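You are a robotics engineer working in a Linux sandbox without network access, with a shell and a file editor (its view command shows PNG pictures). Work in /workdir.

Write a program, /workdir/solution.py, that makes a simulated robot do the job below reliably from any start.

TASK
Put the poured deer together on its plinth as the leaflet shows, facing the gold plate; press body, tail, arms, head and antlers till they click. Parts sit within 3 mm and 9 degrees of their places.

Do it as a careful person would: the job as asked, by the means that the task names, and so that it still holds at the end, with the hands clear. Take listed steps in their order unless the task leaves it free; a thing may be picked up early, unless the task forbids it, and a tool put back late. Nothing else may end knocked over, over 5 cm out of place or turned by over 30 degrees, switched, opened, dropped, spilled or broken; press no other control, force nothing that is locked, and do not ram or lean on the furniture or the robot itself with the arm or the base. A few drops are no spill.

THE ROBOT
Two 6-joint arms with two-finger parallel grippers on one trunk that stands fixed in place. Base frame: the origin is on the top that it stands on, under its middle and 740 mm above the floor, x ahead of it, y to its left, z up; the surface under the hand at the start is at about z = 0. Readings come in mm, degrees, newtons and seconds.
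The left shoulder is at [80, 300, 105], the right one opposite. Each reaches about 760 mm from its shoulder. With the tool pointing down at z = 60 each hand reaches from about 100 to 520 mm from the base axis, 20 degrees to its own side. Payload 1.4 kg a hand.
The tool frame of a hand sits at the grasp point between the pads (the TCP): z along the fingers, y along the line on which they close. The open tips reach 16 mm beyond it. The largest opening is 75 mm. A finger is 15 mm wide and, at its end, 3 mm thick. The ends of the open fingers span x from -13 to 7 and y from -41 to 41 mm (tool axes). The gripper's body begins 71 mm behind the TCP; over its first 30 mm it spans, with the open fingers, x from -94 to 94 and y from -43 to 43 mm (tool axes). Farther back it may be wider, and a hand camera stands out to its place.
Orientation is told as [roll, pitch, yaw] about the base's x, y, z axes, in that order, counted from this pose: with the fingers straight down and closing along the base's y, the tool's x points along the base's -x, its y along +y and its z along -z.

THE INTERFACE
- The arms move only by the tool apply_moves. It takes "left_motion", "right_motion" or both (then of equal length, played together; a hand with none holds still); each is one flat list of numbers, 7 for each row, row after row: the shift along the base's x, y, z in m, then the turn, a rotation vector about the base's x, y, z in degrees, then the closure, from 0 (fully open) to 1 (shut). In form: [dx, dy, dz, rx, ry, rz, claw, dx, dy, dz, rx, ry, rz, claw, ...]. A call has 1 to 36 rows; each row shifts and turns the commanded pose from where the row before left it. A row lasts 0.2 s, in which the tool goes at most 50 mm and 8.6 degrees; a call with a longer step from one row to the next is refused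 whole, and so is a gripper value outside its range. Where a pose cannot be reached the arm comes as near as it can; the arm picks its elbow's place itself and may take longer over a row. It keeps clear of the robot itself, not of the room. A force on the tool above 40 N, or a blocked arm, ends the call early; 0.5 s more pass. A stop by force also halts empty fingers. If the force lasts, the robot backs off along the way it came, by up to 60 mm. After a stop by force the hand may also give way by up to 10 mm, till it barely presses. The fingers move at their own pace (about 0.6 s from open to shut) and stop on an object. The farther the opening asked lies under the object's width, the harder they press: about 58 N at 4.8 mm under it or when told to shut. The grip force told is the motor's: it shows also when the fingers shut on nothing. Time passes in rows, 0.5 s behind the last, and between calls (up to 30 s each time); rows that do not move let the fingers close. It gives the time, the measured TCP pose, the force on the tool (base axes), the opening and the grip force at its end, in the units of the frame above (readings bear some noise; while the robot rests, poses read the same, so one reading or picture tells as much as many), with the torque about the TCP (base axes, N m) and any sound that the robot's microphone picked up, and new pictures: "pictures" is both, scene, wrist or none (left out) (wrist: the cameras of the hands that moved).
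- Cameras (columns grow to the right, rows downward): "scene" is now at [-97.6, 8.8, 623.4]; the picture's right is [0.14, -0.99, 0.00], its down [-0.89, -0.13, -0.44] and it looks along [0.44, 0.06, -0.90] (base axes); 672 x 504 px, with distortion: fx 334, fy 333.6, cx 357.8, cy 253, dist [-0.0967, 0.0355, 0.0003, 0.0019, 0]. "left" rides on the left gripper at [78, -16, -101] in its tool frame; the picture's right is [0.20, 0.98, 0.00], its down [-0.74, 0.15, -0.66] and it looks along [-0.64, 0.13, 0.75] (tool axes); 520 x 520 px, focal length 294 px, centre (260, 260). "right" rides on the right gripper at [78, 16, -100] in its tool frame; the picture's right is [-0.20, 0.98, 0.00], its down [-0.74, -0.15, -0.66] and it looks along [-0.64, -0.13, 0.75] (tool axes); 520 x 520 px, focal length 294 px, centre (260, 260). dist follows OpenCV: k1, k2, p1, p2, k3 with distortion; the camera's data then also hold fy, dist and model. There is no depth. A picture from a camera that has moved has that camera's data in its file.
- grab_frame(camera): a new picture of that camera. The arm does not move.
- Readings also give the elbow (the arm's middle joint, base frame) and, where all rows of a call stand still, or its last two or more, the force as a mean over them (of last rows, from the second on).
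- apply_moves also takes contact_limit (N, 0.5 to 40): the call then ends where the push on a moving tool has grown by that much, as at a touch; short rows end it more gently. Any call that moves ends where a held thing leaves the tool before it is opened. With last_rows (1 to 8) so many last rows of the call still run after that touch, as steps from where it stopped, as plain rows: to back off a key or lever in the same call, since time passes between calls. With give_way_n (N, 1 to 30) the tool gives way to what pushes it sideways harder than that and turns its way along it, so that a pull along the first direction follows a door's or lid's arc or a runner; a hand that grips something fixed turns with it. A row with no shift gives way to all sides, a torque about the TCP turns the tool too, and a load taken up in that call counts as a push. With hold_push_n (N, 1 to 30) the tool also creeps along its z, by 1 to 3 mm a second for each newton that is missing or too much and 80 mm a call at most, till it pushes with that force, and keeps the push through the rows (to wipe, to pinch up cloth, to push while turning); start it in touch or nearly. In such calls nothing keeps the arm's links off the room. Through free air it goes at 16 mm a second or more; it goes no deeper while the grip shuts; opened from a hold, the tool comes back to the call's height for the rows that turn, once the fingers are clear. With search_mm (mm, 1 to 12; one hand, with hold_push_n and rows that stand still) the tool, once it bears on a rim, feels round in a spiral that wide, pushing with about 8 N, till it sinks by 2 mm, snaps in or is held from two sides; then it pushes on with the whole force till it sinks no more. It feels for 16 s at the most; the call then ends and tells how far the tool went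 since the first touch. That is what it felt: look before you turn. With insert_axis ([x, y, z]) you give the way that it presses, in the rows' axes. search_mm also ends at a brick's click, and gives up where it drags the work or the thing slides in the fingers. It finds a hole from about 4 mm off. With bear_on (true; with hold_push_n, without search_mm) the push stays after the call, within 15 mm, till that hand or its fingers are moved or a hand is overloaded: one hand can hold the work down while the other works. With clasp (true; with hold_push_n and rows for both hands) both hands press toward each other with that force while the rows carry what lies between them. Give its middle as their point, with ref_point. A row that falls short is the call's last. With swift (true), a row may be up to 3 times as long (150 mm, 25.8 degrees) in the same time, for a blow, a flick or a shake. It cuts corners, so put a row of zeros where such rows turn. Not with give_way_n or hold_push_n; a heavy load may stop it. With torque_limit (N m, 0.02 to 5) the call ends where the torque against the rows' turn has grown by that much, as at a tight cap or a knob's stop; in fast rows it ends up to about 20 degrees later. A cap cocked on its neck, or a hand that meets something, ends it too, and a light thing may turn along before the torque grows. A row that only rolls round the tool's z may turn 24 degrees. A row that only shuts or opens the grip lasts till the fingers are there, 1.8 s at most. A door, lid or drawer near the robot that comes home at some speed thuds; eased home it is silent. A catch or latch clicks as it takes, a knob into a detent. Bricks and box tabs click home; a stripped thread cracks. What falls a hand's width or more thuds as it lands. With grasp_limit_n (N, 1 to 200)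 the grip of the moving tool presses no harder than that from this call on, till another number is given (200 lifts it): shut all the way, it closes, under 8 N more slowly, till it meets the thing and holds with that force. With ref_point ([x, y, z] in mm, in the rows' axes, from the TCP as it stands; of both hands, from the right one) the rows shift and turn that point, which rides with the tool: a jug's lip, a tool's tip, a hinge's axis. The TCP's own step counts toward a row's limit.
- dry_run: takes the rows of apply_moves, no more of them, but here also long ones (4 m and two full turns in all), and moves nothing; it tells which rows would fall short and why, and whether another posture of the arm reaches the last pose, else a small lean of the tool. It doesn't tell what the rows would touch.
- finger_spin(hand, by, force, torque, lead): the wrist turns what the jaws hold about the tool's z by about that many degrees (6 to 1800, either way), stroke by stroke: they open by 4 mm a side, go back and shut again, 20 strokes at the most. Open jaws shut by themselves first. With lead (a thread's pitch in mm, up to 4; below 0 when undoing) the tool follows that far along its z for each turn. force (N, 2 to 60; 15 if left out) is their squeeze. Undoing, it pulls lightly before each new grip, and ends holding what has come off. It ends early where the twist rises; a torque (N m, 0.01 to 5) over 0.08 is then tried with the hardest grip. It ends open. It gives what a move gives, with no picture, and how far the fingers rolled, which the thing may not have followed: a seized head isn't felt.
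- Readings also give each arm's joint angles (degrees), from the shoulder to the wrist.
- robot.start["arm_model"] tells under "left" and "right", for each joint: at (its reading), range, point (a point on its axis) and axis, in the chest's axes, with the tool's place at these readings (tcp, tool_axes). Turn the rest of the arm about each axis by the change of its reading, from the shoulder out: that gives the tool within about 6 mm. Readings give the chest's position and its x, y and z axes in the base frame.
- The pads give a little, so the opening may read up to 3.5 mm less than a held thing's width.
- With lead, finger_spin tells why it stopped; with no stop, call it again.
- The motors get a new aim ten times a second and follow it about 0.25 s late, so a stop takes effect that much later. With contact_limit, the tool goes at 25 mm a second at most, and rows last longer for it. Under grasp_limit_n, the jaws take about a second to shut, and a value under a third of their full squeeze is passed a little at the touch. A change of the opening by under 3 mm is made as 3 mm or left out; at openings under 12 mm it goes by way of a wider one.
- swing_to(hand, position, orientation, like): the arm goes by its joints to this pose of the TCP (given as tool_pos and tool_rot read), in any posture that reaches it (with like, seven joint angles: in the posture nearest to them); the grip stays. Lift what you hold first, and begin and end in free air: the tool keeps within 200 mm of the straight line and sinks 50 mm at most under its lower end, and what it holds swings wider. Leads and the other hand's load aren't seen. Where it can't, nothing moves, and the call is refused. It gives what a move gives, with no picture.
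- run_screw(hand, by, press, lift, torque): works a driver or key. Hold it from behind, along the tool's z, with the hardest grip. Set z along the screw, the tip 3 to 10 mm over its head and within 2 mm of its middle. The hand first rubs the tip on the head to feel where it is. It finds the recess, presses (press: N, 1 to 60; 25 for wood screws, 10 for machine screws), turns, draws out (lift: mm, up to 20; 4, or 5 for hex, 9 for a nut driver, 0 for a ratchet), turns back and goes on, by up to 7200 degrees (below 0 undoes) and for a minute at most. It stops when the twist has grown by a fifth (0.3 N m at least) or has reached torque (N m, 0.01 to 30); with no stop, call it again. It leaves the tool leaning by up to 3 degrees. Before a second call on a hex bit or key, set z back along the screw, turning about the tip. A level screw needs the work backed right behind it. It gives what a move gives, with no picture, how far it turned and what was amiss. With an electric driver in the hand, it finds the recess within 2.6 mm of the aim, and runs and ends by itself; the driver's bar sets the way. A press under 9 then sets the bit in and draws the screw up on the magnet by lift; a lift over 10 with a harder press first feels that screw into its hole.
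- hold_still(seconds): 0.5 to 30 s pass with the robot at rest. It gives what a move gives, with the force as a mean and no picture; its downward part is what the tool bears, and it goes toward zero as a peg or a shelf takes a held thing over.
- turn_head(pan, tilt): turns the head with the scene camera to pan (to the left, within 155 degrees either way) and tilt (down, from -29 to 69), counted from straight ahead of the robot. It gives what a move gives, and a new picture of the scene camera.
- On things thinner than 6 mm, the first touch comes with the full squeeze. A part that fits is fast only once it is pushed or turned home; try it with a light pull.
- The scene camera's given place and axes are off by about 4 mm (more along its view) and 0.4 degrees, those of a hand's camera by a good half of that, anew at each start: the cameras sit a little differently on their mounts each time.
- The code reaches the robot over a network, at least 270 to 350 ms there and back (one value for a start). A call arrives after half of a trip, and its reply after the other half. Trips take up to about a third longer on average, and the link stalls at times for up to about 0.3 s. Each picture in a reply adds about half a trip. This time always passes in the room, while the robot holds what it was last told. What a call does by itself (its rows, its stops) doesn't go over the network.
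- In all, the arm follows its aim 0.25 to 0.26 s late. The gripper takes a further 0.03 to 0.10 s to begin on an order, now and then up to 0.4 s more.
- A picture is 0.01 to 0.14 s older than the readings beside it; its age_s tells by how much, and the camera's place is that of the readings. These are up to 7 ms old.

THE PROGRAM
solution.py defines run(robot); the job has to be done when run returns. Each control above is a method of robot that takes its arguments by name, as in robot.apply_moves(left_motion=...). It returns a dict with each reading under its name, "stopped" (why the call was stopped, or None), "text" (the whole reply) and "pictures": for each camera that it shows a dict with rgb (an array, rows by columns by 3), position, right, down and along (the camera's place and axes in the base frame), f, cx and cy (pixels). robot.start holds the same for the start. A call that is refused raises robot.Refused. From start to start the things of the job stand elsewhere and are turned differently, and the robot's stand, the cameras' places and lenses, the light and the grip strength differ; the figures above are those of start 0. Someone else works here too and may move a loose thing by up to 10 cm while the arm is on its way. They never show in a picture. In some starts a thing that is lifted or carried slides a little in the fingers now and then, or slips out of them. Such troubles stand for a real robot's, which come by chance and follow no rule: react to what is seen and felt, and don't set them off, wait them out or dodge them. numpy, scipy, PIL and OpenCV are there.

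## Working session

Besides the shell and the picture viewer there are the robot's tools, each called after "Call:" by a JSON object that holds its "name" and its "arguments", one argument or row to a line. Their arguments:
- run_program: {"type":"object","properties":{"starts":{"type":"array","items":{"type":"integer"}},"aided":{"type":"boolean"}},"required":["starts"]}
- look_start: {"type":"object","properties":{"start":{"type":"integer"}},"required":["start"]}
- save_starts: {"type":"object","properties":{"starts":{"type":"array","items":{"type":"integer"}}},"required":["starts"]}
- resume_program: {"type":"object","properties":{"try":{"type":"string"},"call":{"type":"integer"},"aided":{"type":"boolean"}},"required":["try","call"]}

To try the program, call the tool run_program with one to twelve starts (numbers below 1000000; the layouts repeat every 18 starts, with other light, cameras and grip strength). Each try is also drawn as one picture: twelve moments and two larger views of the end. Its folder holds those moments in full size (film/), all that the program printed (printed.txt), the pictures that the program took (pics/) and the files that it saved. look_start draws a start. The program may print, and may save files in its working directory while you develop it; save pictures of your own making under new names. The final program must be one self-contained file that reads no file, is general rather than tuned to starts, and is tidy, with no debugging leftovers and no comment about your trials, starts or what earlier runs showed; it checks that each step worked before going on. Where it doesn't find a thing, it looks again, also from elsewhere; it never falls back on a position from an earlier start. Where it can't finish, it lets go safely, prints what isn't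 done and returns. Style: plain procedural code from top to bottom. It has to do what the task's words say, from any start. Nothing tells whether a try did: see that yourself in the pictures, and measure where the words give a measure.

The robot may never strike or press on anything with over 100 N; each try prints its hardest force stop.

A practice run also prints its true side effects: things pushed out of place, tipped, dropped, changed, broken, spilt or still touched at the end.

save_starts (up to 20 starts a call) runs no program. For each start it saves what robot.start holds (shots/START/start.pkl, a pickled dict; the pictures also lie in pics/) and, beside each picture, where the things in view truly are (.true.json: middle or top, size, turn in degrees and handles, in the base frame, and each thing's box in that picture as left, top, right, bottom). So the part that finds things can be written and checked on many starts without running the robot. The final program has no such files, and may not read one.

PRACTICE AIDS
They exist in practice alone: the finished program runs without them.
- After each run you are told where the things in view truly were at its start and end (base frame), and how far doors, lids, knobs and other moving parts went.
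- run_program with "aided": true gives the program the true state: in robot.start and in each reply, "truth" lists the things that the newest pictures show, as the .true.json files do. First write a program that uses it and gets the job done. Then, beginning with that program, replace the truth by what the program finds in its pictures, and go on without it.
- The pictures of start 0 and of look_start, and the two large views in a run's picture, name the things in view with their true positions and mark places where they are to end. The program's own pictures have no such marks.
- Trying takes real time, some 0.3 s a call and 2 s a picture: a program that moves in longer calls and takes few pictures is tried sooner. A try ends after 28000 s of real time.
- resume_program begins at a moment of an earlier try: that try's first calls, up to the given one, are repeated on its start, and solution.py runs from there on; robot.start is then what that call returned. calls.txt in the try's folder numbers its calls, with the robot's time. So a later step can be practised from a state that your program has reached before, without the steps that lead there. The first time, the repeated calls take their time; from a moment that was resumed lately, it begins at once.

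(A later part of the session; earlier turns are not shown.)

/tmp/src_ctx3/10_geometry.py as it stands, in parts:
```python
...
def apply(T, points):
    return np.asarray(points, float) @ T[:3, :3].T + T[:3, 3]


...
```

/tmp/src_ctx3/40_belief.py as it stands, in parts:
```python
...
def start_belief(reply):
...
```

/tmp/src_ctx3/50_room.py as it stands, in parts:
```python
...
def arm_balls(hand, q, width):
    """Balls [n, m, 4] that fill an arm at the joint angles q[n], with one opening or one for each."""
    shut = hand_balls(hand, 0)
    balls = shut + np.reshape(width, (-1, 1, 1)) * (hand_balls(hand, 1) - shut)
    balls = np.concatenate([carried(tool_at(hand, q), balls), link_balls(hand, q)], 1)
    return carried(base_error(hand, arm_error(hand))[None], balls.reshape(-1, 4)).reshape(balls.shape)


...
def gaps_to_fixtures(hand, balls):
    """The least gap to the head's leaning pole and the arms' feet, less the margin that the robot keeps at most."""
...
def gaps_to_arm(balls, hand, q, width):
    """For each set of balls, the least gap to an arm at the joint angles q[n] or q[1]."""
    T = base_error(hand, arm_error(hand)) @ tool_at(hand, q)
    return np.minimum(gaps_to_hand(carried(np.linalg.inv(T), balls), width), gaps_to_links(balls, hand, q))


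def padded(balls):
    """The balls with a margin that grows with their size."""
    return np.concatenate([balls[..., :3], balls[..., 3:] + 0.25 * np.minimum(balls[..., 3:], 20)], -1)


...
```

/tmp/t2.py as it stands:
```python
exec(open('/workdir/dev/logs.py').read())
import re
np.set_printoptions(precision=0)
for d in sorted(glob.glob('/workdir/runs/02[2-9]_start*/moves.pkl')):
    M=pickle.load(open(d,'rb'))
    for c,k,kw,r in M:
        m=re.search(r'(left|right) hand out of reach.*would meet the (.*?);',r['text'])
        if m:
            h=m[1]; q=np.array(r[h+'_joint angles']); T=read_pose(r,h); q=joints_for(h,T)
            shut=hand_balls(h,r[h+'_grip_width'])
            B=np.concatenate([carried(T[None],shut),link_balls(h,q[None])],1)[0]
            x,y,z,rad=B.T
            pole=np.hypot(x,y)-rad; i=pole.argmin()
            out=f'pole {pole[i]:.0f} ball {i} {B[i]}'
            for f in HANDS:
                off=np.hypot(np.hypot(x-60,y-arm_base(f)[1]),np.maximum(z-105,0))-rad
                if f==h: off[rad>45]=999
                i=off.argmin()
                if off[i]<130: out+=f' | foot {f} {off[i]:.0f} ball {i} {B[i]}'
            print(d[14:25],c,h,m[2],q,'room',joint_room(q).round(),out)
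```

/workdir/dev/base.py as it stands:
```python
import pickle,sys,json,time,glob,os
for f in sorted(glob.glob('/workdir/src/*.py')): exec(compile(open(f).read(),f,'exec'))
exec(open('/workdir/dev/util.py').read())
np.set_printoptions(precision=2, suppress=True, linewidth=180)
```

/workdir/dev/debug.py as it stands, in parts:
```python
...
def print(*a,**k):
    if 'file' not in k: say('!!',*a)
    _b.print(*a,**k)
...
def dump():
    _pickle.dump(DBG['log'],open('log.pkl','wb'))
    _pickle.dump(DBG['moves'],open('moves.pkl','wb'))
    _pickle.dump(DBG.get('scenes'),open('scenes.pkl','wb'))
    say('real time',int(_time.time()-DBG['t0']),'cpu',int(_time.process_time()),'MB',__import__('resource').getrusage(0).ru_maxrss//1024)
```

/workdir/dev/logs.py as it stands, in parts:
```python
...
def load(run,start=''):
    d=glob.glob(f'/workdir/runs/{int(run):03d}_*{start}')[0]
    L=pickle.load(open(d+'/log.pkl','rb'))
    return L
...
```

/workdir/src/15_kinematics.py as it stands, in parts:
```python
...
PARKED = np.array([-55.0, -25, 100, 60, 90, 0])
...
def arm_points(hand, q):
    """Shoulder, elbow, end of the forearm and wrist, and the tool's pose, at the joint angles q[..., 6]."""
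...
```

```bash
cd /workdir; cat dev/logs.py dev/t2.py; cat src/15_kinematics.py; cat src/55_grasps.py
```

```text
exec(open('/workdir/dev/base.py').read())
import copy
def load(run,start=''):
    d=glob.glob(f'/workdir/runs/{int(run):03d}_*{start}')[0]
    L=pickle.load(open(d+'/log.pkl','rb'))
    return L
def restore(s):
    for a,b in zip((things,hands,belief),copy.deepcopy(s)): a.clear(); a.update(b)
def pic(e,h):
    p=dict(e['pics'][h][1]); p['rgb']=cv2.imdecode(p['rgb'],1); return p
def overlay(e,h,which='after',centre=None,half=60,size=520,draw=True):
    restore(e[which]); p=pic(e,h); v=make_view(p)
    im=p['rgb'][:,:,::-1].copy(); x0=y0=0; sc=size/520
    if centre is not None:
        c=apply(inverse(pose_of((h,'camera'))),centre); uv=project(v,c); r=int(min(260,half*v['focal'][0]/c[2]))
        x0,y0=np.clip(np.round(uv).astype(int),-100,620)-r; sc=size/(2*r)
        im=cv2.copyMakeBorder(im,400,400,400,400,0)[y0+400:y0+400+2*r,x0+400:x0+400+2*r]
    im=cv2.resize(im,(size,size),interpolation=cv2.INTER_CUBIC)
    if draw:
        for n,l in seen_outlines(h,v,[n for n in things if n!='leaflet']+list(HANDS)).items():
            for q in l['pixel']: cv2.circle(im,tuple(np.round((q-[x0,y0]+0.5)*sc-0.5).astype(int).tolist()),1 if sc>1.5 else 0,(0,255,255) if n in e['met'] else (0,0,255),-1)
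    im=im[::-1,::-1].copy(); cv2.putText(im,f"{e['call']} {h}",(5,15),0,0.5,(255,255,0),1)
    return im
exec(open('/workdir/dev/logs.py').read())
run,st,a,b,h=sys.argv[1:6]; a=int(a); b=int(b)
L=load(run,st); M=pickle.load(open(glob.glob(f'/workdir/runs/{int(run):03d}_start{st}')[0]+'/moves.pkl','rb'))
for c,k,kw,r in M:
    if a<=c<=b and k=='apply_moves':
        restore([e for e in L if e['call']<=c][-1]['after'])
        for x in HANDS: hands[x]['read']=read_pose(r,x); hands[x]['width']=r[x+'_grip_width']
        q=joints_now(h)[None]; w=hands[h]['width']; B=padded(arm_balls(h,q,w))
        m=np.array(kw.get(h+'_motion',[0]*7)).reshape(-1,7)
        print(c,len(m),(m.sum(0)[:6]*(1000,1000,1000,1,1,1)).round(0),'q',np.round(r[h+'_joint angles'],0)[[0,1,3,4,5,6]],r[h+'_tool_pos'],'room %.0f'%room_at(h,q)[0],
          'gaps %.0f %.0f %.0f'%(gaps_to_things(B,poses_without(held_by(h)))[0],gaps_to_fixtures(h,B)[0],gaps_to_arm(B,other(h),joints_now(other(h))[None],hands[other(h)]['width'])[0]),r[h+'_force'],w)
# ---------------------------------------------------------------- the robot's arms

HANDS = ("left", "right")
SIDE = {"left": 1, "right": -1}
FINGERS_DOWN = np.diag([-1.0, 1.0, -1.0])
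SHOULDER_OUT, UPPER_ARM, FOREARM, FOREARM_BEND, WRIST_LINK = 20.1, 264.0, 252.0, 13.73, 73.6
WRIST_IN_TOOL = np.array([-44.0, 0.0, -166.5])
JOINT_LOW = np.array([-100.0, -70, 26, -88, 22, -118])
JOINT_HIGH = np.array([125.0, 100, 163, 88, 158, 118])
JOINT_SPRINGS = np.radians([80, 80, 80, 10, 10, 10])  # N m for each degree that a joint lags behind its command
MOST_LAG = 15.5
PARKED = np.array([-55.0, -25, 100, 60, 90, 0])


def other(hand):
    return "right" if hand == "left" else "left"


def arm_base(hand):
    return np.array([60.0, 300.0 * SIDE[hand], 105.0])


def about(axis, degrees):
    """Rotation matrices about x, y or z (0, 1, 2), for one angle or an array of them."""
    c, s = np.cos(np.radians(degrees)), np.sin(np.radians(degrees))
    R = np.zeros(np.shape(degrees) + (3, 3))
    i, j = (axis + 1) % 3, (axis + 2) % 3
    R[..., axis, axis], R[..., i, i], R[..., j, j], R[..., j, i], R[..., i, j] = 1, c, c, s, -s
    return R


def tool_axes(azimuth, tilt):
    """Fingers tilted from straight down toward the azimuth, with the camera on the side away from it."""
    return about(2, azimuth) @ about(1, -tilt) @ FINGERS_DOWN


def arm_points(hand, q):
    """Shoulder, elbow, end of the forearm and wrist, and the tool's pose, at the joint angles q[..., 6]."""
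    q1, q2, q3, q4, q5, q6 = np.moveaxis(q, -1, 0)
    plane = about(2, -SIDE[hand] * q1)
    link = plane @ about(1, q2 + q3 + q4 - 180)
    shoulder = arm_base(hand) + SHOULDER_OUT * plane[..., 0]
    elbow = shoulder + UPPER_ARM * (plane @ about(1, q2))[..., 2]
    forearm_end = elbow + FOREARM * (plane @ about(1, q2 + q3 - FOREARM_BEND))[..., 2]
    wrist = forearm_end - WRIST_LINK * link[..., 2]
    T = np.zeros(np.shape(q1) + (4, 4))
    T[..., :3, :3] = link @ about(0, SIDE[hand] * (q5 - 90)) @ about(2, SIDE[hand] * q6) @ FINGERS_DOWN
    T[..., :3, 3] = wrist - T[..., :3, :3] @ WRIST_IN_TOOL
    T[..., 3, 3] = 1
    return np.stack([shoulder, elbow, forearm_end, wrist], -2), T


def tool_at(hand, q):
    return arm_points(hand, q)[1]


def joints_for(hand, T):
    """The joint angles for the tool poses T[..., 4, 4]; poses out of reach get an elbow angle out of range."""
    wrist = T[..., :3, 3] + T[..., :3, :3] @ WRIST_IN_TOOL - arm_base(hand)
    swing = np.degrees(np.arctan2(wrist[..., 1], wrist[..., 0]))
    M = about(2, -swing) @ T[..., :3, :3] @ FINGERS_DOWN
    pitch = np.arctan2(M[..., 0, 2], M[..., 2, 2])
    sideways = -np.degrees(np.arcsin(np.clip(M[..., 1, 2], -1, 1)))
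    roll = np.degrees(np.arctan2(M[..., 1, 0], M[..., 1, 1]))
    out = np.hypot(wrist[..., 0], wrist[..., 1]) - SHOULDER_OUT + WRIST_LINK * np.sin(pitch)
    high = wrist[..., 2] + WRIST_LINK * np.cos(pitch)
    cosine = (out ** 2 + high ** 2 - UPPER_ARM ** 2 - FOREARM ** 2) / (2 * UPPER_ARM * FOREARM)
    bend = np.arccos(np.clip(cosine, -1, 1))
    q2 = np.degrees(np.arctan2(out, high) - np.arctan2(FOREARM * np.sin(bend), UPPER_ARM + FOREARM * np.cos(bend)))
    q3 = np.degrees(bend) + FOREARM_BEND - 100 * np.maximum(cosine - 1, 0)
    side = SIDE[hand]
    return np.stack([-side * swing, q2, q3, np.degrees(pitch) + 180 - q2 - q3, 90 + side * sideways, side * roll], -1)


def joint_room(q):
    """How far the joints are from their stops, from a straight elbow, and from folding the hand onto the upper arm."""
    points, T = arm_points("left", q)
    upper, camera = points[..., 1, :] - points[..., 0, :], T[..., :3, :] @ (83, -17, -109, 1) - points[..., 0, :]
    along = np.clip((camera * upper).sum(-1, keepdims=True) / UPPER_ARM ** 2, 0, 1)
    fold = q[..., 2] + q[..., 3] + 0.7 * np.maximum(q[..., 2] - 145, 0) + 0.25 * np.maximum(np.abs(q[..., 4] - 90) - 35, 0)
    folded = np.minimum(204 - fold, (np.linalg.norm(camera - along * upper, axis=-1) - 63) / 2)
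    return np.minimum.reduce([np.minimum(q - JOINT_LOW, JOINT_HIGH - q).min(-1), (q[..., 2] - 22) / 2, folded])


def gravity_load(hand, q):
    """Roughly the torques (N m) that the arm's own weight puts on joints 2 to 5."""
    (shoulder, elbow, forearm_end, wrist), T = arm_points(hand, q)
    masses = ((1.4, (shoulder + elbow) / 2), (1.0, (elbow + forearm_end) / 2), (0.8, wrist), (0.7, wrist + 90 * T[:3, 2]))
    across = about(2, -SIDE[hand] * q[0])[:, 1]
    axes = (across, across, across, SIDE[hand] * np.cross(across, unit(forearm_end - wrist)))
    return np.array([sum(0.0098 * m * np.cross(UP, at - joint) @ axes[i] for m, at in masses[i:])
                     for i, joint in enumerate((shoulder, elbow, forearm_end, wrist))])


def push_torques(hand, q, point):
    """The joints' torques (N m) for each newton with which the tool presses straight down at a point of its frame."""
    rows = np.stack([tool_at(hand, q + step)[..., 2, :] for step in np.vstack([np.zeros(6), 0.01 * np.eye(6)])])
    heights = (rows[..., :3] * point).sum(-1) + rows[..., 3]
    return np.moveaxis(heights[0] - heights[1:], 0, -1) / np.radians(0.01) / 1000


def hardest_push(hand, q, point):
    """The force (N) at which a joint lags too far behind its command, or that command meets its stop."""
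    lag = push_torques(hand, q, point) / JOINT_SPRINGS
    allowed = np.minimum(np.where(lag > 0, JOINT_HIGH - q, q - JOINT_LOW), MOST_LAG)
    return (allowed / (np.abs(lag) + 1e-6)).min(-1)
# ---------------------------------------------------------------- grasps


def fan(*azimuths, lean=0):
    """Closing lines across an axis that leans from z toward x; each is the y axis of a frame."""
    return [about(1, lean) @ about(2, azimuth - 90) for azimuth in azimuths]


# Where a thing may be pinched: the point, the lines along which the fingers may close, and what speaks against that pinch.
ALL_ROUND = fan(*range(0, 180, 15))
PINCHES = {
    "plinth": [((0, 0, 48), fan(0), 0)],
    "leg": [((0, 0, 20), ALL_ROUND, 0)],
    "body": [((0, 0, 55), ALL_ROUND, 0), ((0, 0, 30), fan(90), 0.5)],
    "tail": [((0, 3.8, 11), ALL_ROUND, 0), ((0, 3.8, 11), fan(0, lean=20) + fan(0, lean=-20), 0.5)],
    "arm": [((6.5, 0, 5.5), fan(90), 0), ((6.5, 0, 5.5), fan(78, 102), 1), ((20.7, 0, -12.9), fan(90), 1),
            ((21.8, 0, -17), fan(0, 15, -15, 35, -35, lean=-15), 1), ((22.8, 0, -21), fan(0, 15, -15, lean=-15), 1.5),
            ((16, 0, -11.5), fan(0, lean=66), 3)],
    "collar": [((0, 0, 7), ALL_ROUND, 0)],
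    "head": [((0, 0, 18), [about(0, slant) for slant in (0, 12, -12)], 0), ((0, 0, 18), fan(0), 1),
             ((0, 0, 23), fan(0, lean=90), 1)],
    "antler": [((3, 0, 17), fan(90), 0), ((0, 0, 7.5), ALL_ROUND, 0.5), ((6, 0, 31), fan(90), 1), ((13, 0, 23.5), fan(90), 2),
               ((0, 0, -5), fan(90), 1.5)],
}
PAD_SPOTS = ((-1, 0, 12), (-2, 0, 6))


@cache
def skin(name, spacing=1.3):
    """Points spread over the surface of a thing."""
    shape, chance, points = SHAPES[name], np.random.default_rng(0), []
    for piece in shape["pieces"]:
        if piece["planes"] is not None:
            corners = shape["corners"][piece["index"]]
            faces = corners[ConvexHull(corners).simplices]
            area = np.linalg.norm(np.cross(faces[:, 1] - faces[:, 0], faces[:, 2] - faces[:, 0]), axis=1) / 2
            chosen = chance.choice(len(faces), int(area.sum() / spacing ** 2), p=area / area.sum())
            points += [corners, np.einsum("nk,nkd->nd", chance.dirichlet((1, 1, 1), len(chosen)), faces[chosen])]
    return np.vstack(points)


def pinch(points):
    """Where the two pads meet a part's skin (tool's frame), how steeply it slopes there, and how far it juts out beside them."""
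    x, y, z = points.T
    front, back, inner = (np.interp(-z, -FINGER_CUTS[:, 0], column) for column in FINGER_CUTS.T[1:4])
    inside = np.minimum(np.minimum(FINGER_CUTS[0, 0] - z, front - x), (x - back) * 0.75)
    if (inside > 1.2).sum() < 10 or z.min() < -48:
        return None
    touches, slope, ledge = [], 0, 0
    for side in BOTH:
        out = side * y - inner
        touches.append(points[(inside > 0) & (out > out[inside > 0].max() - 0.15)].mean(0))
        slope = max(slope, (out[inside > -1.2].max() - out[inside > 1.2].max()) / 2.4)
        ledge = max(ledge, out[inside > -3].max() - out[inside > 0].max())
    return touches, slope, ledge


@cache
def grasps_of(name):
    """Poses of the tool in a part's frame, with the part's width there and a cost."""
    points, found = skin(name), []
    for point, lines, dislike in PINCHES[kind_of(name)]:
        tilts = np.arange(-180, 180, 7.5 if name == "collar" else 15 if len(lines) > 5 else 10)
        for line, tilt, flip, spot in product(lines, tilts, (0, 180), PAD_SPOTS):
            R = line @ about(1, tilt) @ FINGERS_DOWN @ about(2, flip)
            G = frame(point - R @ spot, R)
            met = pinch(apply(inverse(G), points))
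            if met is None:
                continue
            (a, b), slope, ledge = met
            askew = np.hypot(*(b - a)[::2]) / (b - a)[1]
            if slope < 0.4 and askew < 0.4 and (b - a)[1] < 66 and np.hypot(*((a + b) / 2 - spot)[::2]) < 12:
                found.append((G @ frame((0, (a + b)[1] / 2, 0)), (b - a)[1], dislike + 4 * slope + 4 * askew + max(ledge - 0.8, 0)))
    return tuple(np.array(column) for column in zip(*found))
```

```bash
cd /workdir; export OMP_NUM_THREADS=1 OPENBLAS_NUM_THREADS=1; python dev/t2.py 31 112 449 456 right; python dev/t2.py 31 112 470 475 right;  python dev/t2.py 31 112 528 540 right; python dev/t2.py 31 112 550 569 right; python dev/t2.py 31 112 550 554 left
```

```text
449 1 [0. 0. 0. 0. 0. 0.] q [ 58.  31.  56.  75.  84. -20.] [289.6, 65.6, 157.5] room 13 gaps 17 171 190 [-0.1, 0.4, -0.3] 60.4
450 16 [-200.   99.  -47.   15.   13.  -66.] q [ 86.  26.  77.  56. 105.  76.] [90.2, 163.4, 110.0] room 28 gaps 25 34 34 [0.3, -0.4, 0.1] 60.4
451 1 [0. 0. 0. 0. 0. 0.] q [ 86.  26.  77.  56. 105.  76.] [90.2, 163.4, 110.1] room 28 gaps 25 34 34 [0.0, 0.5, 0.3] 60.4
452 4 [ 11.  13. -41.  -0.  -0.   0.] q [ 85.  29.  81.  48. 104.  74.] [101.0, 176.6, 74.7] room 29 gaps 10 -3 38 [-0.8, -0.2, 0.0] 60.4
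453 1 [0. 0. 0. 0. 0. 0.] q [ 85.  29.  81.  48. 104.  74.] [101.2, 176.9, 73.2] room 29 gaps 10 -4 38 [0.2, -0.1, 0.0] 60.4
454 1 [ 2. -1. -4. -0. -0.  0.] q [ 85.  30.  81.  48. 104.  73.] [102.4, 175.9, 71.1] room 30 gaps 11 -6 39 [0.1, 1.0, 0.4] 60.4
455 5 [  8.   8. -27.  -0.  -0.  -0.] q [ 85.  30.  81.  48. 104.  73.] [102.4, 175.9, 71.2] room 30 gaps 11 -6 39 [-0.4, -0.7, 0.1] 60.4
456 1 [0 0 0 0 0 0] q [ 85.  30.  81.  48. 104.  73.] [102.4, 175.8, 71.1] room 30 gaps 11 -6 39 [0.1, 0.2, -0.4] 60.4
470 5 [ -9.   7. -63.  -9.   0.   2.] q [  86.   28.   72.   64.   85. -104.] [117.4, 170.3, 118.3] room 14 gaps 25 44 26 [-0.2, 0.0, 0.9] 61.0
471 1 [0. 0. 0. 0. 0. 0.] q [  86.   28.   72.   64.   85. -104.] [117.5, 170.3, 118.4] room 14 gaps 25 44 26 [0.6, 0.8, 0.9] 61.0
472 4 [ -1.   7. -48.  -0.   0.  -0.] q [  86.   31.   79.   55.   85. -104.] [117.2, 176.6, 69.3] room 14 gaps 11 -2 29 [0.4, 1.6, 0.0] 61.0
473 1 [0. 0. 0. 0. 0. 0.] q [  87.   31.   79.   55.   85. -104.] [116.9, 176.6, 69.0] room 14 gaps 11 -3 29 [1.2, 0.9, 0.1] 61.0
474 4 [ -2.   7. -26.   0.   0.   0.] q [  87.   32.   80.   54.   85. -104.] [116.7, 178.0, 62.3] room 14 gaps 8 -8 31 [-0.2, 0.5, -0.5] 61.0
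475 1 [0 0 0 0 0 0] q [  87.   32.   80.   54.   85. -104.] [116.7, 177.9, 62.2] room 14 gaps 8 -8 30 [0.2, 0.6, 0.6] 61.0
528 1 [0. 0. 0. 0. 0. 0.] q [-55. -25.  99.  58.  89.   1.] [220.0, -526.2, 275.9] room 30 gaps 25 124 296 [0.0, -0.4, -0.8] 59.6
529 35 [ -90.  708. -209.   24.   45.   90.] q [70. 57. 40. 81. 65. 56.] [129.4, 180.8, 70.0] room 7 gaps 10 4 55 [1.6, 2.3, -0.2] 59.6
530 1 [0. 0. 0. 0. 0. 0.] q [69. 57. 40. 81. 65. 56.] [129.7, 180.5, 69.6] room 7 gaps 10 4 55 [0.4, -0.3, 0.4] 59.6
531 1 [ 2.  0. -2. -0. -0.  1.] q [69. 58. 38. 82. 65. 56.] [130.9, 181.7, 67.2] room 6 gaps 9 3 56 [1.0, 0.0, 0.5] 59.6
532 4 [-10.   3. -25.   0.  -0.   0.] q [70. 57. 46. 75. 65. 57.] [122.7, 183.4, 40.5] room 12 gaps 1 -19 59 [-0.6, -1.7, -0.2] 59.6
533 1 [0. 0. 0. 0. 0. 0.] q [70. 57. 46. 75. 65. 57.] [122.9, 183.5, 40.7] room 12 gaps 1 -19 58 [-0.4, 0.3, 0.2] 59.6
534 1 [-3.  1.  1.  0. -0.  0.] q [70. 57. 46. 75. 65. 57.] [122.8, 183.5, 40.7] room 12 gaps 1 -19 58 [0.4, 0.8, 0.4] 59.6
535 1 [-3.  1.  1.  0. -0.  0.] q [70. 57. 46. 75. 65. 57.] [122.8, 183.5, 40.7] room 12 gaps 1 -19 58 [0.5, -0.6, -1.2] 59.6
536 1 [-2.  1.  1.  0. -0.  0.] q [70. 57. 46. 75. 65. 57.] [122.8, 183.5, 40.8] room 12 gaps 1 -19 58 [-0.8, 1.3, 0.2] 59.6
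537 1 [-2.  1.  1.  0. -0.  0.] q [70. 57. 46. 75. 65. 57.] [122.8, 183.5, 40.8] room 12 gaps 1 -19 58 [-0.5, -0.2, 0.1] 59.6
538 1 [-2.  1.  1.  0. -0.  0.] q [70. 57. 46. 75. 65. 57.] [122.8, 183.5, 40.8] room 12 gaps 1 -19 58 [0.1, -1.0, -0.5] 59.6
539 1 [-2.  1.  1.  0. -0.  0.] q [70. 57. 46. 75. 65. 57.] [122.8, 183.6, 40.8] room 12 gaps 1 -19 59 [-0.4, -0.5, 0.2] 59.6
540 1 [0 0 0 0 0 0] q [70. 57. 46. 75. 65. 57.] [122.7, 183.6, 40.9] room 12 gaps 1 -19 59 [0.0, 0.3, -0.6] 59.6
550 1 [0 0 0 0 0 0] q [-55. -26. 100.  57.  89.   1.] [218.9, -523.9, 275.7] room 30 gaps 25 121 144 [0.5, 0.6, -0.5] 74.8
551 1 [0 0 0 0 0 0] q [-55. -26. 100.  57.  89.   1.] [218.8, -523.9, 275.7] room 30 gaps 25 120 294 [1.2, 0.3, 0.8] 74.8
552 1 [0. 0. 0. 0. 0. 0.] q [-55. -26. 100.  57.  90.   1.] [218.7, -524.0, 275.7] room 30 gaps 25 121 295 [-0.3, 0.7, 0.2] 59.6
553 36 [ -35.  702. -131.   -3.    2.   78.] q [ 84.  20.  88.  35. 130.  67.] [183.2, 176.4, 145.5] room 29 gaps 25 65 57 [0.4, -0.5, -0.5] 59.6
554 6 [-99.  -1. -89.  -5.  -1.  -2.] q [ 89.  24.  88.  38. 133.  73.] [153.1, 179.3, 116.1] room 25 gaps 25 45 44 [-0.2, -0.1, -0.2] 59.6
555 1 [0 0 0 0 0 0] q [ 89.  24.  88.  38. 133.  73.] [152.2, 179.6, 116.3] room 25 gaps 25 45 44 [-0.1, -0.5, 0.3] 59.6
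556 3 [0. 0. 0. 0. 0. 0.] q [ 89.  24.  88.  38. 133.  73.] [152.2, 179.6, 116.3] room 25 gaps 25 45 44 [0.4, 0.6, -0.7] 59.6
557 36 [  72. -702.  159.  -16.   10.  -66.] q [ 89.  23.  87.  38. 133.  74.] [152.3, 178.9, 118.4] room 25 gaps 25 46 44 [0.4, -1.1, -0.8] 59.6
558 1 [0 0 0 0 0 0] q [ 89.  23.  87.  38. 133.  73.] [152.6, 179.0, 118.7] room 26 gaps 25 46 44 [-0.5, 0.2, -0.7] 59.6
559 3 [0. 0. 0. 0. 0. 0.] q [ 89.  23.  87.  38. 133.  73.] [152.6, 179.0, 118.8] room 26 gaps 25 46 44 [0.1, -0.9, -1.0] 59.6
560 36 [  71. -702.  156.  -16.   10.  -66.] q [ 89.  23.  87.  38. 133.  73.] [152.6, 179.0, 118.8] room 26 gaps 25 46 44 [0.3, -0.3, 0.1] 59.6
561 1 [0 0 0 0 0 0] q [ 89.  23.  87.  38. 133.  73.] [152.6, 179.1, 118.9] room 26 gaps 25 46 44 [0.2, -1.0, -0.2] 59.6
562 3 [0. 0. 0. 0. 0. 0.] q [ 89.  23.  87.  38. 133.  73.] [152.7, 178.9, 119.0] room 25 gaps 25 46 44 [0.0, -0.2, -0.6] 59.6
563 36 [  71. -701.  156.  -16.   10.  -66.] q [ 89.  23.  87.  38. 133.  73.] [152.7, 178.9, 119.0] room 25 gaps 25 46 44 [-1.2, -0.3, 0.2] 59.6
564 1 [0 0 0 0 0 0] q [ 89.  23.  87.  38. 133.  73.] [152.7, 179.0, 119.1] room 26 gaps 25 47 44 [-0.5, 0.1, -0.4] 59.6
565 3 [0. 0. 0. 0. 0. 0.] q [ 89.  23.  87.  38. 133.  73.] [152.7, 179.0, 119.2] room 26 gaps 25 47 44 [0.2, 0.1, -0.9] 59.6
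566 36 [  71. -702.  156.  -16.   10.  -66.] q [ 89.  23.  87.  38. 133.  73.] [152.7, 179.0, 119.2] room 26 gaps 25 47 44 [-0.3, 0.2, -0.8] 59.6
567 1 [0 0 0 0 0 0] q [ 89.  23.  87.  38. 133.  73.] [152.7, 179.0, 119.3] room 26 gaps 25 47 44 [0.4, -0.2, 0.4] 59.6
568 3 [0. 0. 0. 0. 0. 0.] q [ 89.  23.  87.  38. 133.  73.] [152.7, 179.0, 119.4] room 26 gaps 25 47 44 [-0.8, 0.2, -0.5] 59.6
569 36 [  71. -702.  156.  -16.   10.  -66.] q [ 89.  23.  87.  38. 133.  73.] [152.7, 179.1, 119.4] room 26 gaps 25 47 44 [-0.2, 0.1, -0.6] 59.6
550 1 [0. 0. 0. 0. 0. 0.] q [ 88.   1. 120.  78. 112.  33.] [106.4, 149.2, 81.9] room 6 gaps 20 31 148 [-0.4, -0.5, -0.4] 74.4
551 24 [106. 371. 187. -18. -34. 107.] q [-54. -25. 100.  60.  90.  -1.] [213.9, 519.0, 267.9] room 27 gaps 25 123 297 [0.2, -0.4, 0.5] 74.4
552 1 [0 0 0 0 0 0] q [-54. -25. 100.  60.  90.  -1.] [213.9, 519.0, 267.9] room 27 gaps 25 123 297 [0.3, -0.2, -0.1] 74.4
553 1 [0 0 0 0 0 0] q [-54. -25. 100.  60.  90.  -1.] [213.9, 519.0, 267.9] room 27 gaps 25 123 34 [0.1, -0.1, 0.3] 74.4
554 1 [0 0 0 0 0 0] q [-54. -25. 100.  60.  90.  -1.] [213.8, 519.1, 267.9] room 27 gaps 25 123 23 [0.2, -0.1, -0.2] 74.4
```

```bash
cd /workdir; ls dev dev/* | head -80; grep -l dry_run -r dev /tmp/*.py 2>/dev/null; ls runs | sed 's/_start.*//' | uniq | tr '\n' ' '; grep -n "def hand_balls" -A22 src/20_shapes.py; grep -n "WRIST\b\|FINGER_CUTS\|FINGERTIPS\|ON_FINGERS" src/20_shapes.py
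```

```text
dev/ba.py
dev/base.py
dev/bench.py
dev/bslid.py
dev/carve.pkl
dev/carve.py
dev/carve2.py
dev/col.py
dev/crop.py
dev/debug.py
dev/drop.py
dev/e1.py
dev/e10.py
dev/e11.py
dev/e12.py
dev/e2.py
dev/e3.py
dev/e4.py
dev/e5.py
dev/e5b.py
dev/e6.py
dev/e7.py
dev/e8.py
dev/e9.py
dev/ed.py
dev/err1.py
dev/err2.py
dev/fing.pkl
dev/fing.py
dev/fit1.py
dev/fit2.pkl
dev/fit2.py
dev/full.py
dev/hist.py
dev/k1.py
dev/lib0.py
dev/logs.py
dev/mk.sh
dev/mkr.py
dev/mont.py
dev/mv0.py
dev/p.sh
dev/r1.py
dev/r2.py
dev/refit.py
dev/shapes.py
dev/show.py
dev/sim.py
dev/simfall.py
dev/stats.py
dev/t1.py
dev/t10.py
dev/t11.py
dev/t12.py
dev/t13.py
dev/t14.py
dev/t15.py
dev/t2.py
dev/t3.py
dev/t4.py
dev/t5.py
dev/t6.py
dev/t7.py
dev/t8.py
dev/t9.py
dev/tfall.py
dev/tfind.py
dev/tile.py
dev/tslid.py
dev/util.py
dev/why.py

dev:
ba.py
base.py
bench.py
bslid.py
carve.pkl
carve.py
carve2.py
dev/e12.py
dev/e3.py
dev/e8.py
dev/e5b.py
dev/e5.py
dev/e10.py
002 003 004 005 006 007 008 009 010 011 012 013 014 015 016 017 018 019 020 021 022 023 024 025 026 027 028 029 030 031 166:def hand_balls(hand, width):
167-    """Balls (x, y, z, radius) that fill the gripper and its camera, in the tool's frame."""
168-    fingers = [(FINGER_BALLS + (0, width / 2, 0, 0)) * (1, side, 1, 1) for side in BOTH]
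169-    palm = [(x, y, -70, 16) for x in (-82, -56, -30, -5) for y in (-33, -11, 11, 33)]
170-    camera = [(x, -SIDE[hand] * (x + 44) / 7.6, x / 5 - 126, radius) for x, radius in ((12, 9), (32, 9), (52, 9), (83, 18))]
171-    return np.vstack([*fingers, palm, camera, [(-44, 0, z, 42) for z in (-105, -135, -166)]])
137:FINGER_CUTS = np.array([
140:FINGERTIPS = np.array([0, 0, 16, 1.0])
144:    cuts = [[(x, side * y, z) for x in (front, back) for y in (inner, outer)] for z, front, back, inner, outer in FINGER_CUTS]
151:        front, back, inner, outer = (np.interp(-z, -FINGER_CUTS[:, 0], column) for column in FINGER_CUTS.T[1:])
161:ON_FINGERS = 2 * len(FINGER_BALLS)
162:WRIST = make_shape([(None, block((-58, 54, 48), (-86, 54, 48), at=(-44, 0))), (None, loft((-86, 48), (-215, 48), at=(-44, 0), n=12)),
```

```bash
cd /workdir; grep -h "would meet" runs/0[23]*/out.txt | sed 's/.*the arm would meet/meet/; s/; short.*//' | sort | uniq -c; grep -l "would meet" runs/0[23]*/out.txt; grep -h "out of reach," runs/03*/out.txt | sed 's/.*(row [0-9]*: //; s/; short.*//' | sort | uniq -c
```

```text
     21 meet the other arm
     20 meet the robot's body
runs/020_start18/out.txt
runs/022_start5/out.txt
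runs/026_start4/out.txt
runs/026_start5/out.txt
runs/026_start7/out.txt
runs/027_start1/out.txt
runs/027_start3/out.txt
runs/028_start16/out.txt
runs/030_start100/out.txt
runs/031_start112/out.txt
runs/031_start118/out.txt
     13 the arm would meet the other arm
      6 the arm would meet the robot's body
```

```bash
cd /workdir; cat dev/e12.py; echo ------; cat dev/e10.py; ls runs/02[345]_*/ | head -40; sed -n 130,171p src/20_shapes.py
```

```text
def run(robot):
    start_belief(robot.start); seed=int(abs(robot.start['left_tool_pos'][2]*10+robot.start['right_tool_pos'][2]*100)); rng=np.random.default_rng(seed); out=[]; t0=_time.time()
    park(robot,*HANDS); h='right'
    travel(robot,h,np.array([45.,10,75,40,90,0])); q0=joints_for(h,hands[h]['read'])
    while len(out)<700 and _time.time()-t0<400:
        kind=len(out)%4
        p=[rng.uniform((40,120,5),(200,420,120)),rng.uniform((30,-130,5),(170,130,200)),rng.uniform((40,-420,5),(230,-150,200)),rng.uniform((40,-420,5),(230,-150,200))][kind]
        T=frame(p,tool_axes(rng.uniform(-180,180),rng.uniform(0,65))@about(2,rng.uniform(-180,180)))
        q=joints_for(h,T); far=joints_for(h,raised(frame((70,0,0))@T,60))
        if np.minimum(q-JOINT_LOW,JOINT_HIGH-q).min()<2 or joint_room(far)<5: continue
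        Q=np.r_[np.linspace(q0,far,8)[1:],np.linspace(far,q,30)[1:]]
        P=[hands[h]['read'],*tool_at(h,Q)]
        try: r=robot.dry_run(**motion(h,steps_through(P)))
        except robot.Refused as e: say('refused',str(e)[:100]); continue
        out.append((Q,r['text']))
        if len(out)<4: say(q,r['text'][:900])
    _pickle.dump(out,open('probe.pkl','wb')); say(len(out))
------
def run(robot):
    start_belief(robot.start); hand='left'
    rng=np.random.default_rng(int(robot.start['left_tool_pos'][2]*10)); out=[]; t0=_time.time()
    q0=joints_for(hand,hands[hand]['read'])
    while len(out)<400 and _time.time()-t0<420:
        q=rng.uniform((-10,-60,115,-60,30,-112),(70,40,174,86,150,112))
        T=tool_at(hand,q)
        if not 0<T[2,3]<230 or T[2,2]>-0.3 or np.hypot(*(T[:2,3]-(60,300)))<90 or (T[:2,3]-(60,300))@(np.cos(np.radians(q[0])),-np.sin(np.radians(q[0])))<0: continue
        mid=q.copy(); mid[2]-=30; mid[1]+=8
        Q=np.vstack([np.linspace(q0,mid,7)[1:],np.linspace(mid,q,13)[1:],q+np.linspace(0,1,7)[1:,None]*(q-mid)/2])
        Q=Q[Q[:,2]<174]
        P=[hands[hand]['read'],*tool_at(hand,Q)]
        try: r=robot.dry_run(**motion(hand,[difference(b,a) for a,b in zip(P,P[1:])]))
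        except robot.Refused as e: say('refused',str(e)[:100]); continue
        out.append((Q,r['text']))
        if len(out)<4: say(q,r['text'][:900])
    _pickle.dump(out,open('probe.pkl','wb')); say(len(out))
runs/023_start7/:
calls.txt
film
film.png
log.pkl
moves.pkl
out.txt
pics
printed.txt
scenes.pkl
solution.py

runs/024_start5/:
calls.txt
film
film.png
log.pkl
moves.pkl
out.txt
pics
printed.txt
scenes.pkl
solution.py

runs/025_start7/:
calls.txt
film
film.png
log.pkl
moves.pkl
out.txt
pics
printed.txt
scenes.pkl
solution.py
    """The poses in which a part with a peg can stand in the rack."""
    return [standing(x, 0, POST_HEIGHT, yaw) for x in POSTS for yaw in ((0, 180) if name == "tail" else (90, -90))]


# ---------------------------------------------------------------- the gripper

# Cuts across a finger, in the tool's frame: z, front x, back x, and inner and outer y counted from the pad.
FINGER_CUTS = np.array([
    (16.2, 2.0, -2.0, 0, 1.7), (15.2, 4.65, -4.4, 0, 2.75), (6.7, 5.2, -12.65, 0, 4.3), (-9.3, 4.95, -26.9, 0.55, 7.05),
    (-24.3, 5.8, -40.6, 1.65, 12.2), (-37.3, 5.45, -53.1, 2.45, 18.1), (-49.3, 7.4, -82.6, 3.15, 22), (-64, 8, -94, 3.15, 25)])
FINGERTIPS = np.array([0, 0, 16, 1.0])


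def finger_shape(side):
    cuts = [[(x, side * y, z) for x in (front, back) for y in (inner, outer)] for z, front, back, inner, outer in FINGER_CUTS]
    return make_shape([("black", np.array(a + b)) for a, b in zip(cuts, cuts[1:])])


def finger_balls():
    balls = []
    for z in (14.8, 11, 6.5, 1.5, -4, -10, -17, -25, -34, -45, -56):
        front, back, inner, outer = (np.interp(-z, -FINGER_CUTS[:, 0], column) for column in FINGER_CUTS.T[1:])
        radius = (outer - inner) / 2
        for x in np.linspace(front - radius, back + radius, min(6, int((front - back) / 4.5) + 1)):
            balls.append((x, inner + radius, z, radius))
    return np.array(balls)


FINGERS = {side: finger_shape(side) for side in BOTH}
PALM = make_shape([(None, block((-54, 52, 46), (-100, 52, 46), at=(-44, 0)))])
FINGER_BALLS = finger_balls()
ON_FINGERS = 2 * len(FINGER_BALLS)
WRIST = make_shape([(None, block((-58, 54, 48), (-86, 54, 48), at=(-44, 0))), (None, loft((-86, 48), (-215, 48), at=(-44, 0), n=12)),
                    (None, block((-88, 55, 36), (-135, 55, 36), at=(50, 0)))])


def hand_balls(hand, width):
    """Balls (x, y, z, radius) that fill the gripper and its camera, in the tool's frame."""
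    fingers = [(FINGER_BALLS + (0, width / 2, 0, 0)) * (1, side, 1, 1) for side in BOTH]
    palm = [(x, y, -70, 16) for x in (-82, -56, -30, -5) for y in (-33, -11, 11, 33)]
    camera = [(x, -SIDE[hand] * (x + 44) / 7.6, x / 5 - 126, radius) for x, radius in ((12, 9), (32, 9), (52, 9), (83, 18))]
    return np.vstack([*fingers, palm, camera, [(-44, 0, z, 42) for z in (-105, -135, -166)]])
```

```bash
cd /workdir; ls -la runs/*/probe.pkl; export OMP_NUM_THREADS=1 OPENBLAS_NUM_THREADS=1; grep -l probe.pkl dev/*.py; python - <<'E'
import pickle,glob
f=sorted(glob.glob('/workdir/runs/*/probe.pkl'))[-1]
P=pickle.load(open(f,'rb')); print(f,len(P))
for Q,t in P[:8]: print(t[:700]); print()
E
```

```text
-rw-r--r-- 1 agent agent  506038 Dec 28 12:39 runs/020_start18/probe.pkl
-rw-r--r-- 1 agent agent 1311400 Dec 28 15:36 runs/027_start1/probe.pkl
-rw-r--r-- 1 agent agent 1314494 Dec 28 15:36 runs/027_start2/probe.pkl
-rw-r--r-- 1 agent agent 1311301 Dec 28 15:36 runs/027_start3/probe.pkl
dev/e10.py
dev/e12.py
dev/t13.py
/workdir/runs/027_start3/probe.pkl 700
right hand would fall short: row 6, 7, 8, 9, 10, 11, 12, 13, 14, 15, 16, 17, 18, 19, 20, 21, 22, 23, 24, 25, 26, 27, 28, 29, 30, 31, 32, 33, 34, 35, 36 (row 6: the arm would meet the other arm; short by 39.0 mm and 12.0 degrees; no clear posture reaches the last pose from here)

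every row is in reach

every row is in reach

right hand would fall short: row 32, 33, 34, 35, 36 (row 32: the arm would meet the robot's body; short by 3.0 mm and 0.0 degrees; no clear posture reaches the last pose from here; it does with the tool turned by [-10.0, -11.0, 0.0] degrees about the base axes)

right hand would fall short: row 7, 8, 9, 10, 11, 12, 13, 14, 15, 16, 17, 18, 19, 20, 21, 22, 23, 24, 25, 26, 27, 28, 29, 30, 31, 32, 33, 34, 35, 36 (row 7: the arm would meet the other arm; short by 25.0 mm and 3.0 degrees; no clear posture reaches the last pose from here)

every row is in reach

every row is in reach

every row is in reach
```

```bash
cd /workdir; cat dev/t13.py; cat > dev/t16.py <<'E'
exec(open('/workdir/dev/logs.py').read())
import re
rows=[]
for f in sorted(glob.glob('/workdir/runs/027*/probe.pkl')):
    for i,(Q,t) in enumerate(pickle.load(open(f,'rb'))):
        m=re.search(r'\(row (\d+): ([^;]*); short by ([\d.]+)',t)
        if m: rows.append((i%4,Q,int(m[1])-1,m[2],float(m[3])))
        elif 'every row' in t: rows.append((i%4,Q,len(Q),'',0))
import collections
print(collections.Counter((k,w,n>7) for k,Q,n,w,s in rows))
pickle.dump(rows,open('/tmp/rows.pkl','wb'))
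E
export OMP_NUM_THREADS=1 OPENBLAS_NUM_THREADS=1; python dev/t16.py
```

```text
exec(open('/workdir/dev/base.py').read())
import re,collections
out=pickle.load(open('runs/020_start18/probe.pkl','rb'))
ok=[];bad=[];why=collections.Counter()
for Q,t in out:
    m=re.search(r'\(row (\d+): ([^;]*); short by ([\d.]+) mm',t)
    if not m: ok+=list(Q[5:]); why['ok']+=1; continue
    k=int(m[1])-1; why[m[2]]+=1
    ok+=list(Q[5:max(k,5)])
    if 'other arm' not in m[2] and k>5: bad.append((Q[k],Q[k-1],m[2],float(m[3])))
print(why); ok=np.array(ok); pickle.dump((ok,bad),open('/tmp/probe.pkl','wb'))
def feats(q):
    P,T=arm_points('left',q); up=unit(P[1]-P[0])
    def seg(p): d=p-P[0]; return np.linalg.norm(d-np.clip(d@up,0,264)*up)
    def foot(p): d=p-(60,300,0); return np.hypot(np.hypot(*d[:2]),max(d[2]-105,0))
    cam=apply(T,(83,-17,-109)); palm=[apply(T,(x,y,-70)) for x in (-82,-5) for y in (-33,33)]
    return [q[2],q[2]+q[3],seg(cam),foot(cam),min(map(seg,palm)),min(map(foot,palm)),seg(P[3]),seg(T[:3,3]),foot(T[:3,3]),joint_room(q)]
print('q3 q34 camU camF palmU palmF wristU tcpU tcpF room')
F=np.array([feats(q) for q in ok]); print(len(ok),'ok max/min',F.max(0)[:2].round(),F.min(0)[2:].round(), np.percentile(F,1,axis=0).round())
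B=np.array([feats(b[0]) for b in bad]); print(len(B))
for f,b in sorted(zip(B.tolist(),bad),key=lambda x:x[0][2])[::max(len(B)//45,1)]: print(np.round(f).astype(int),b[0].round().astype(int),b[2][-12:],b[3])
print('----')
Qb=np.array([b[0] for b in bad]); 
for lo in range(130,175,5):
    a=(F[:,0]>=lo)&(F[:,0]<lo+5); b=(B[:,0]>=lo)&(B[:,0]<lo+5)&(B[:,2]>64)
    print(lo,a.sum(),np.sort(F[a,1])[-6:].round(),'bad',np.sort(B[b,1])[:8].round())
for lim,k in ((165,0.0),(165,0.5),(160,0.6),(168,0.6)):
  for c in (197,200,203):
    f=lambda X:np.minimum.reduce([lim-X[:,0],c-X[:,1]-k*np.maximum(X[:,0]-145,0),(X[:,2]-64)/2])
    print(lim,k,c,'ok accepted',(f(F)>0).mean().round(3),'bad accepted',(f(B)>0).sum(),(f(B)>3).sum())
f=lambda X:np.minimum.reduce([165-X[:,0],203-X[:,1]-0.6*np.maximum(X[:,0]-145,0),(X[:,2]-64)/2])
for i in np.flatnonzero(f(B)>0): print(B[i].round().astype(int),Qb[i].round().astype(int),f(B)[i].round(),arm_points('left',Qb[i])[0][1].round())
Counter({(2, '', True): 400, (3, '', True): 388, (1, '', True): 351, (0, '', True): 232, (1, "the arm would meet the robot's body", True): 149, (3, "the arm would meet the robot's body", True): 137, (2, "the arm would meet the robot's body", True): 125, (0, 'the arm would meet the other arm', True): 111, (0, 'the arm would meet the other arm', False): 104, (0, "the arm would meet the robot's body", True): 76, (1, "the arm would meet the robot's body", False): 21, (1, 'the arm would meet the other arm', True): 3, (0, "the arm would meet the robot's body", False): 2, (1, 'the arm would meet the other arm', False): 1})
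```

```bash
cd /workdir; cat > dev/t17.py <<'E'
exec(open('/workdir/dev/logs.py').read())
rows=pickle.load(open('/tmp/rows.pkl','rb'))
start_belief(pickle.load(open('shots/1/start.pkl','rb'))); h='right'
def B(q): return padded(arm_balls(h,q,75))
def fx(q): return gaps_to_fixtures(h,B(q))
def oa(q):
    a=gaps_to_arm(B(q),'left',PARKED[None],75)
    return a
def oa2(q):
    return gaps_to_arm(np.repeat(padded(arm_balls('left',PARKED[None],75)),len(q),0),h,q,75)
P=lambda x:np.percentile(x,[0,2,10,25,50,75,90,98,100]).round()
for kind in (0,1,2):
    R=[r for r in rows if min(r[0],2)==kind]
    bad=np.array([Q[n] for k,Q,n,w,s in R if 'body' in w and n>7])
    ok=np.vstack([Q[7:n] for k,Q,n,w,s in R if n>7])
    print(kind,len(bad),'bad',P(fx(bad)),'ok',len(ok),P(fx(ok)))
    g=fx(ok); gb=fx(bad)
    for lo in range(-40,20,5): print('   ',lo,'ok',((g>=lo)&(g<lo+5)).sum(),'bad',((gb>=lo)&(gb<lo+5)).sum())
bad=np.array([Q[n] for k,Q,n,w,s in rows if 'other' in w and n>7]); ok=np.vstack([Q[7:n] for k,Q,n,w,s in rows if k==0 and n>7])
print('other',P(oa(bad)),P(oa2(bad)),'ok',P(oa(ok)),P(oa2(ok)))
for q in bad[::6]:
    pts,T=arm_points(h,q); print(q.round(),oa(q[None]).round(),oa2(q[None]).round(),fx(q[None]).round(),'fe',pts[2].round(),'wr',pts[3].round(),'tcp',T[:3,3].round(),'cam',apply(T,(83,17,-109)).round())
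print(arm_points('left',PARKED)[0].round())
E
export OMP_NUM_THREADS=1 OPENBLAS_NUM_THREADS=1; python dev/t17.py
```

```text
0 76 bad [-36. -34. -29. -23. -14.  -5.   2.   4.   5.] ok 9553 [-37. -18.  -4.  11.  34.  60.  86. 115. 156.]
    -40 ok 4 bad 1
    -35 ok 10 bad 4
    -30 ok 41 bad 11
    -25 ok 82 bad 9
    -20 ok 176 bad 11
    -15 ok 243 bad 12
    -10 ok 347 bad 9
    -5 ok 412 bad 9
    0 ok 481 bad 10
    5 ok 495 bad 0
    10 ok 501 bad 0
    15 ok 548 bad 0
1 149 bad [-49. -43. -31. -23. -14.  -5.  -0.   6.  20.] ok 12870 [-47. -18.   2.  22.  51.  83. 111. 144. 199.]
    -40 ok 13 bad 4
    -35 ok 33 bad 8
    -30 ok 59 bad 10
    -25 ok 85 bad 22
    -20 ok 138 bad 21
    -15 ok 204 bad 21
    -10 ok 258 bad 21
    -5 ok 351 bad 20
    0 ok 417 bad 11
    5 ok 436 bad 2
    10 ok 491 bad 1
    15 ok 533 bad 1
2 262 bad [-42. -25. -13.  -4.   4.  10.  14.  25.  36.] ok 28255 [-39.  -1.  17.  36.  60.  86. 109. 136. 190.]
    -40 ok 2 bad 0
    -35 ok 4 bad 1
    -30 ok 12 bad 4
    -25 ok 34 bad 9
    -20 ok 59 bad 8
    -15 ok 109 bad 10
    -10 ok 174 bad 28
    -5 ok 262 bad 33
    0 ok 416 bad 56
    5 ok 588 bad 43
    10 ok 752 bad 46
    15 ok 936 bad 12
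other [-32. -29. -24. -18.  -4.  10.  21.  33.  38.] [-52. -37. -33. -27. -17.  -2.   5.  15.  16.] ok [-31. -14.   3.  23.  47.  74.  98. 131. 184.] [-51. -26. -12.   4.  28.  52.  72. 105. 156.]
[72. 57. 60. 12. 51. 75.] [-5.] [-22.] [-22.] fe [208. 163. 192.] wr [225. 218. 146.] tcp [114. 328.  73.] cam [ 85. 222. 156.]
[ 87.  35.  65.  66. 105.  28.] [7.] [-10.] [16.] fe [ 84. 122. 337.] wr [ 85. 140. 266.] tcp [107. 141.  95.] cam [ 22.  60. 168.]
[ 81.  39.  69.  28. 101. -32.] [-9.] [-25.] [-9.] fe [128. 133. 289.] wr [136. 183. 236.] tcp [202. 256.  95.] cam [190. 121. 122.]
[ 83.  39.  56.  64.  74. -69.] [-20.] [-25.] [14.] fe [117. 133. 344.] wr [120. 159. 275.] tcp [121. 205. 109.] cam [209. 120. 173.]
[79. 52. 53. 17. 88.  6.] [12.] [0.] [-11.] fe [154. 170. 264.] wr [166. 231. 225.] tcp [179. 349. 100.] cam [131. 219.  89.]
[ 82.  38.  89.   8. 113. -35.] [33.] [16.] [-7.] fe [115. 112. 214.] wr [122. 164. 162.] tcp [219. 229.  36.] cam [190.  96.  60.]
[ 73.  41.  88. -10.  66.  65.] [15.] [3.] [-8.] fe [184. 103. 196.] wr [203. 165. 160.] tcp [136. 300.  77.] cam [ 69. 189. 125.]
[71. 46. 63. 60. 55. 99.] [-6.] [-23.] [-11.] fe [209. 136. 264.] wr [213. 149. 192.] tcp [ 97. 218.  85.] cam [ 97. 222. 223.]
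[ 82.  29.  86.  20. 101.  41.] [1.] [-3.] [-8.] fe [117.  91. 288.] wr [124. 143. 235.] tcp [141. 237.  92.] cam [ 41. 147. 122.]
[ 82.  59.  62.   4. 126. 110.] [3.] [-9.] [-20.] fe [128. 183. 164.] wr [136. 243. 122.] tcp [219. 373.  44.] cam [ 96. 377. 107.]
[ 84.  62.  43.  72. 146. -29.] [-8.] [-30.] [2.] fe [116. 202. 227.] wr [116. 207. 154.] tcp [261. 157.  75.] cam [176.  80. 151.]
[87. 41. 57. 73. 99. 19.] [-6.] [-16.] [11.] fe [ 85. 142. 333.] wr [ 86. 154. 261.] tcp [ 97. 139.  89.] cam [ 32.  54. 177.]
[ 95.  24. 104.  -2. 121. -53.] [-11.] [-26.] [1.] fe [ 28.  56. 243.] wr [ 22. 115. 200.] tcp [129. 212. 106.] cam [134.  75. 125.]
[ 80.  38.  84.  23.  91. -93.] [21.] [-1.] [-13.] fe [131. 117. 233.] wr [139. 159. 173.] tcp [200. 247.  38.] cam [269. 160. 121.]
[ 86.  45.  61.  61. 128. -40.] [-1.] [-17.] [17.] fe [ 88. 157. 283.] wr [ 89. 175. 212.] tcp [213. 161.  93.] cam [173.  65. 184.]
[80. 44. 58. 51. 96. 50.] [-4.] [-12.] [-15.] fe [138. 147. 306.] wr [144. 181. 241.] tcp [136. 238.  79.] cam [ 38. 171. 150.]
[ 76.  53.  63.  13.  87. 106.] [-32.] [-52.] [-12.] fe [177. 162. 214.] wr [192. 218. 168.] tcp [177. 362.  74.] cam [ 94. 318. 176.]
[ 79.  29. 101.  -6. 118. 111.] [-30.] [-37.] [3.] fe [132.  67. 229.] wr [144. 128. 189.] tcp [213. 266. 112.] cam [ 95. 260. 184.]
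[ 88.  38.  77.  51. 121. -32.] [19.] [5.] [9.] fe [ 72. 129. 265.] wr [ 72. 147. 194.] tcp [177. 141.  57.] cam [144.  38. 143.]
[[ 72. 316. 105.]
 [  8. 225. 344.]
 [134. 406. 465.]
 [164. 449. 413.]]
```

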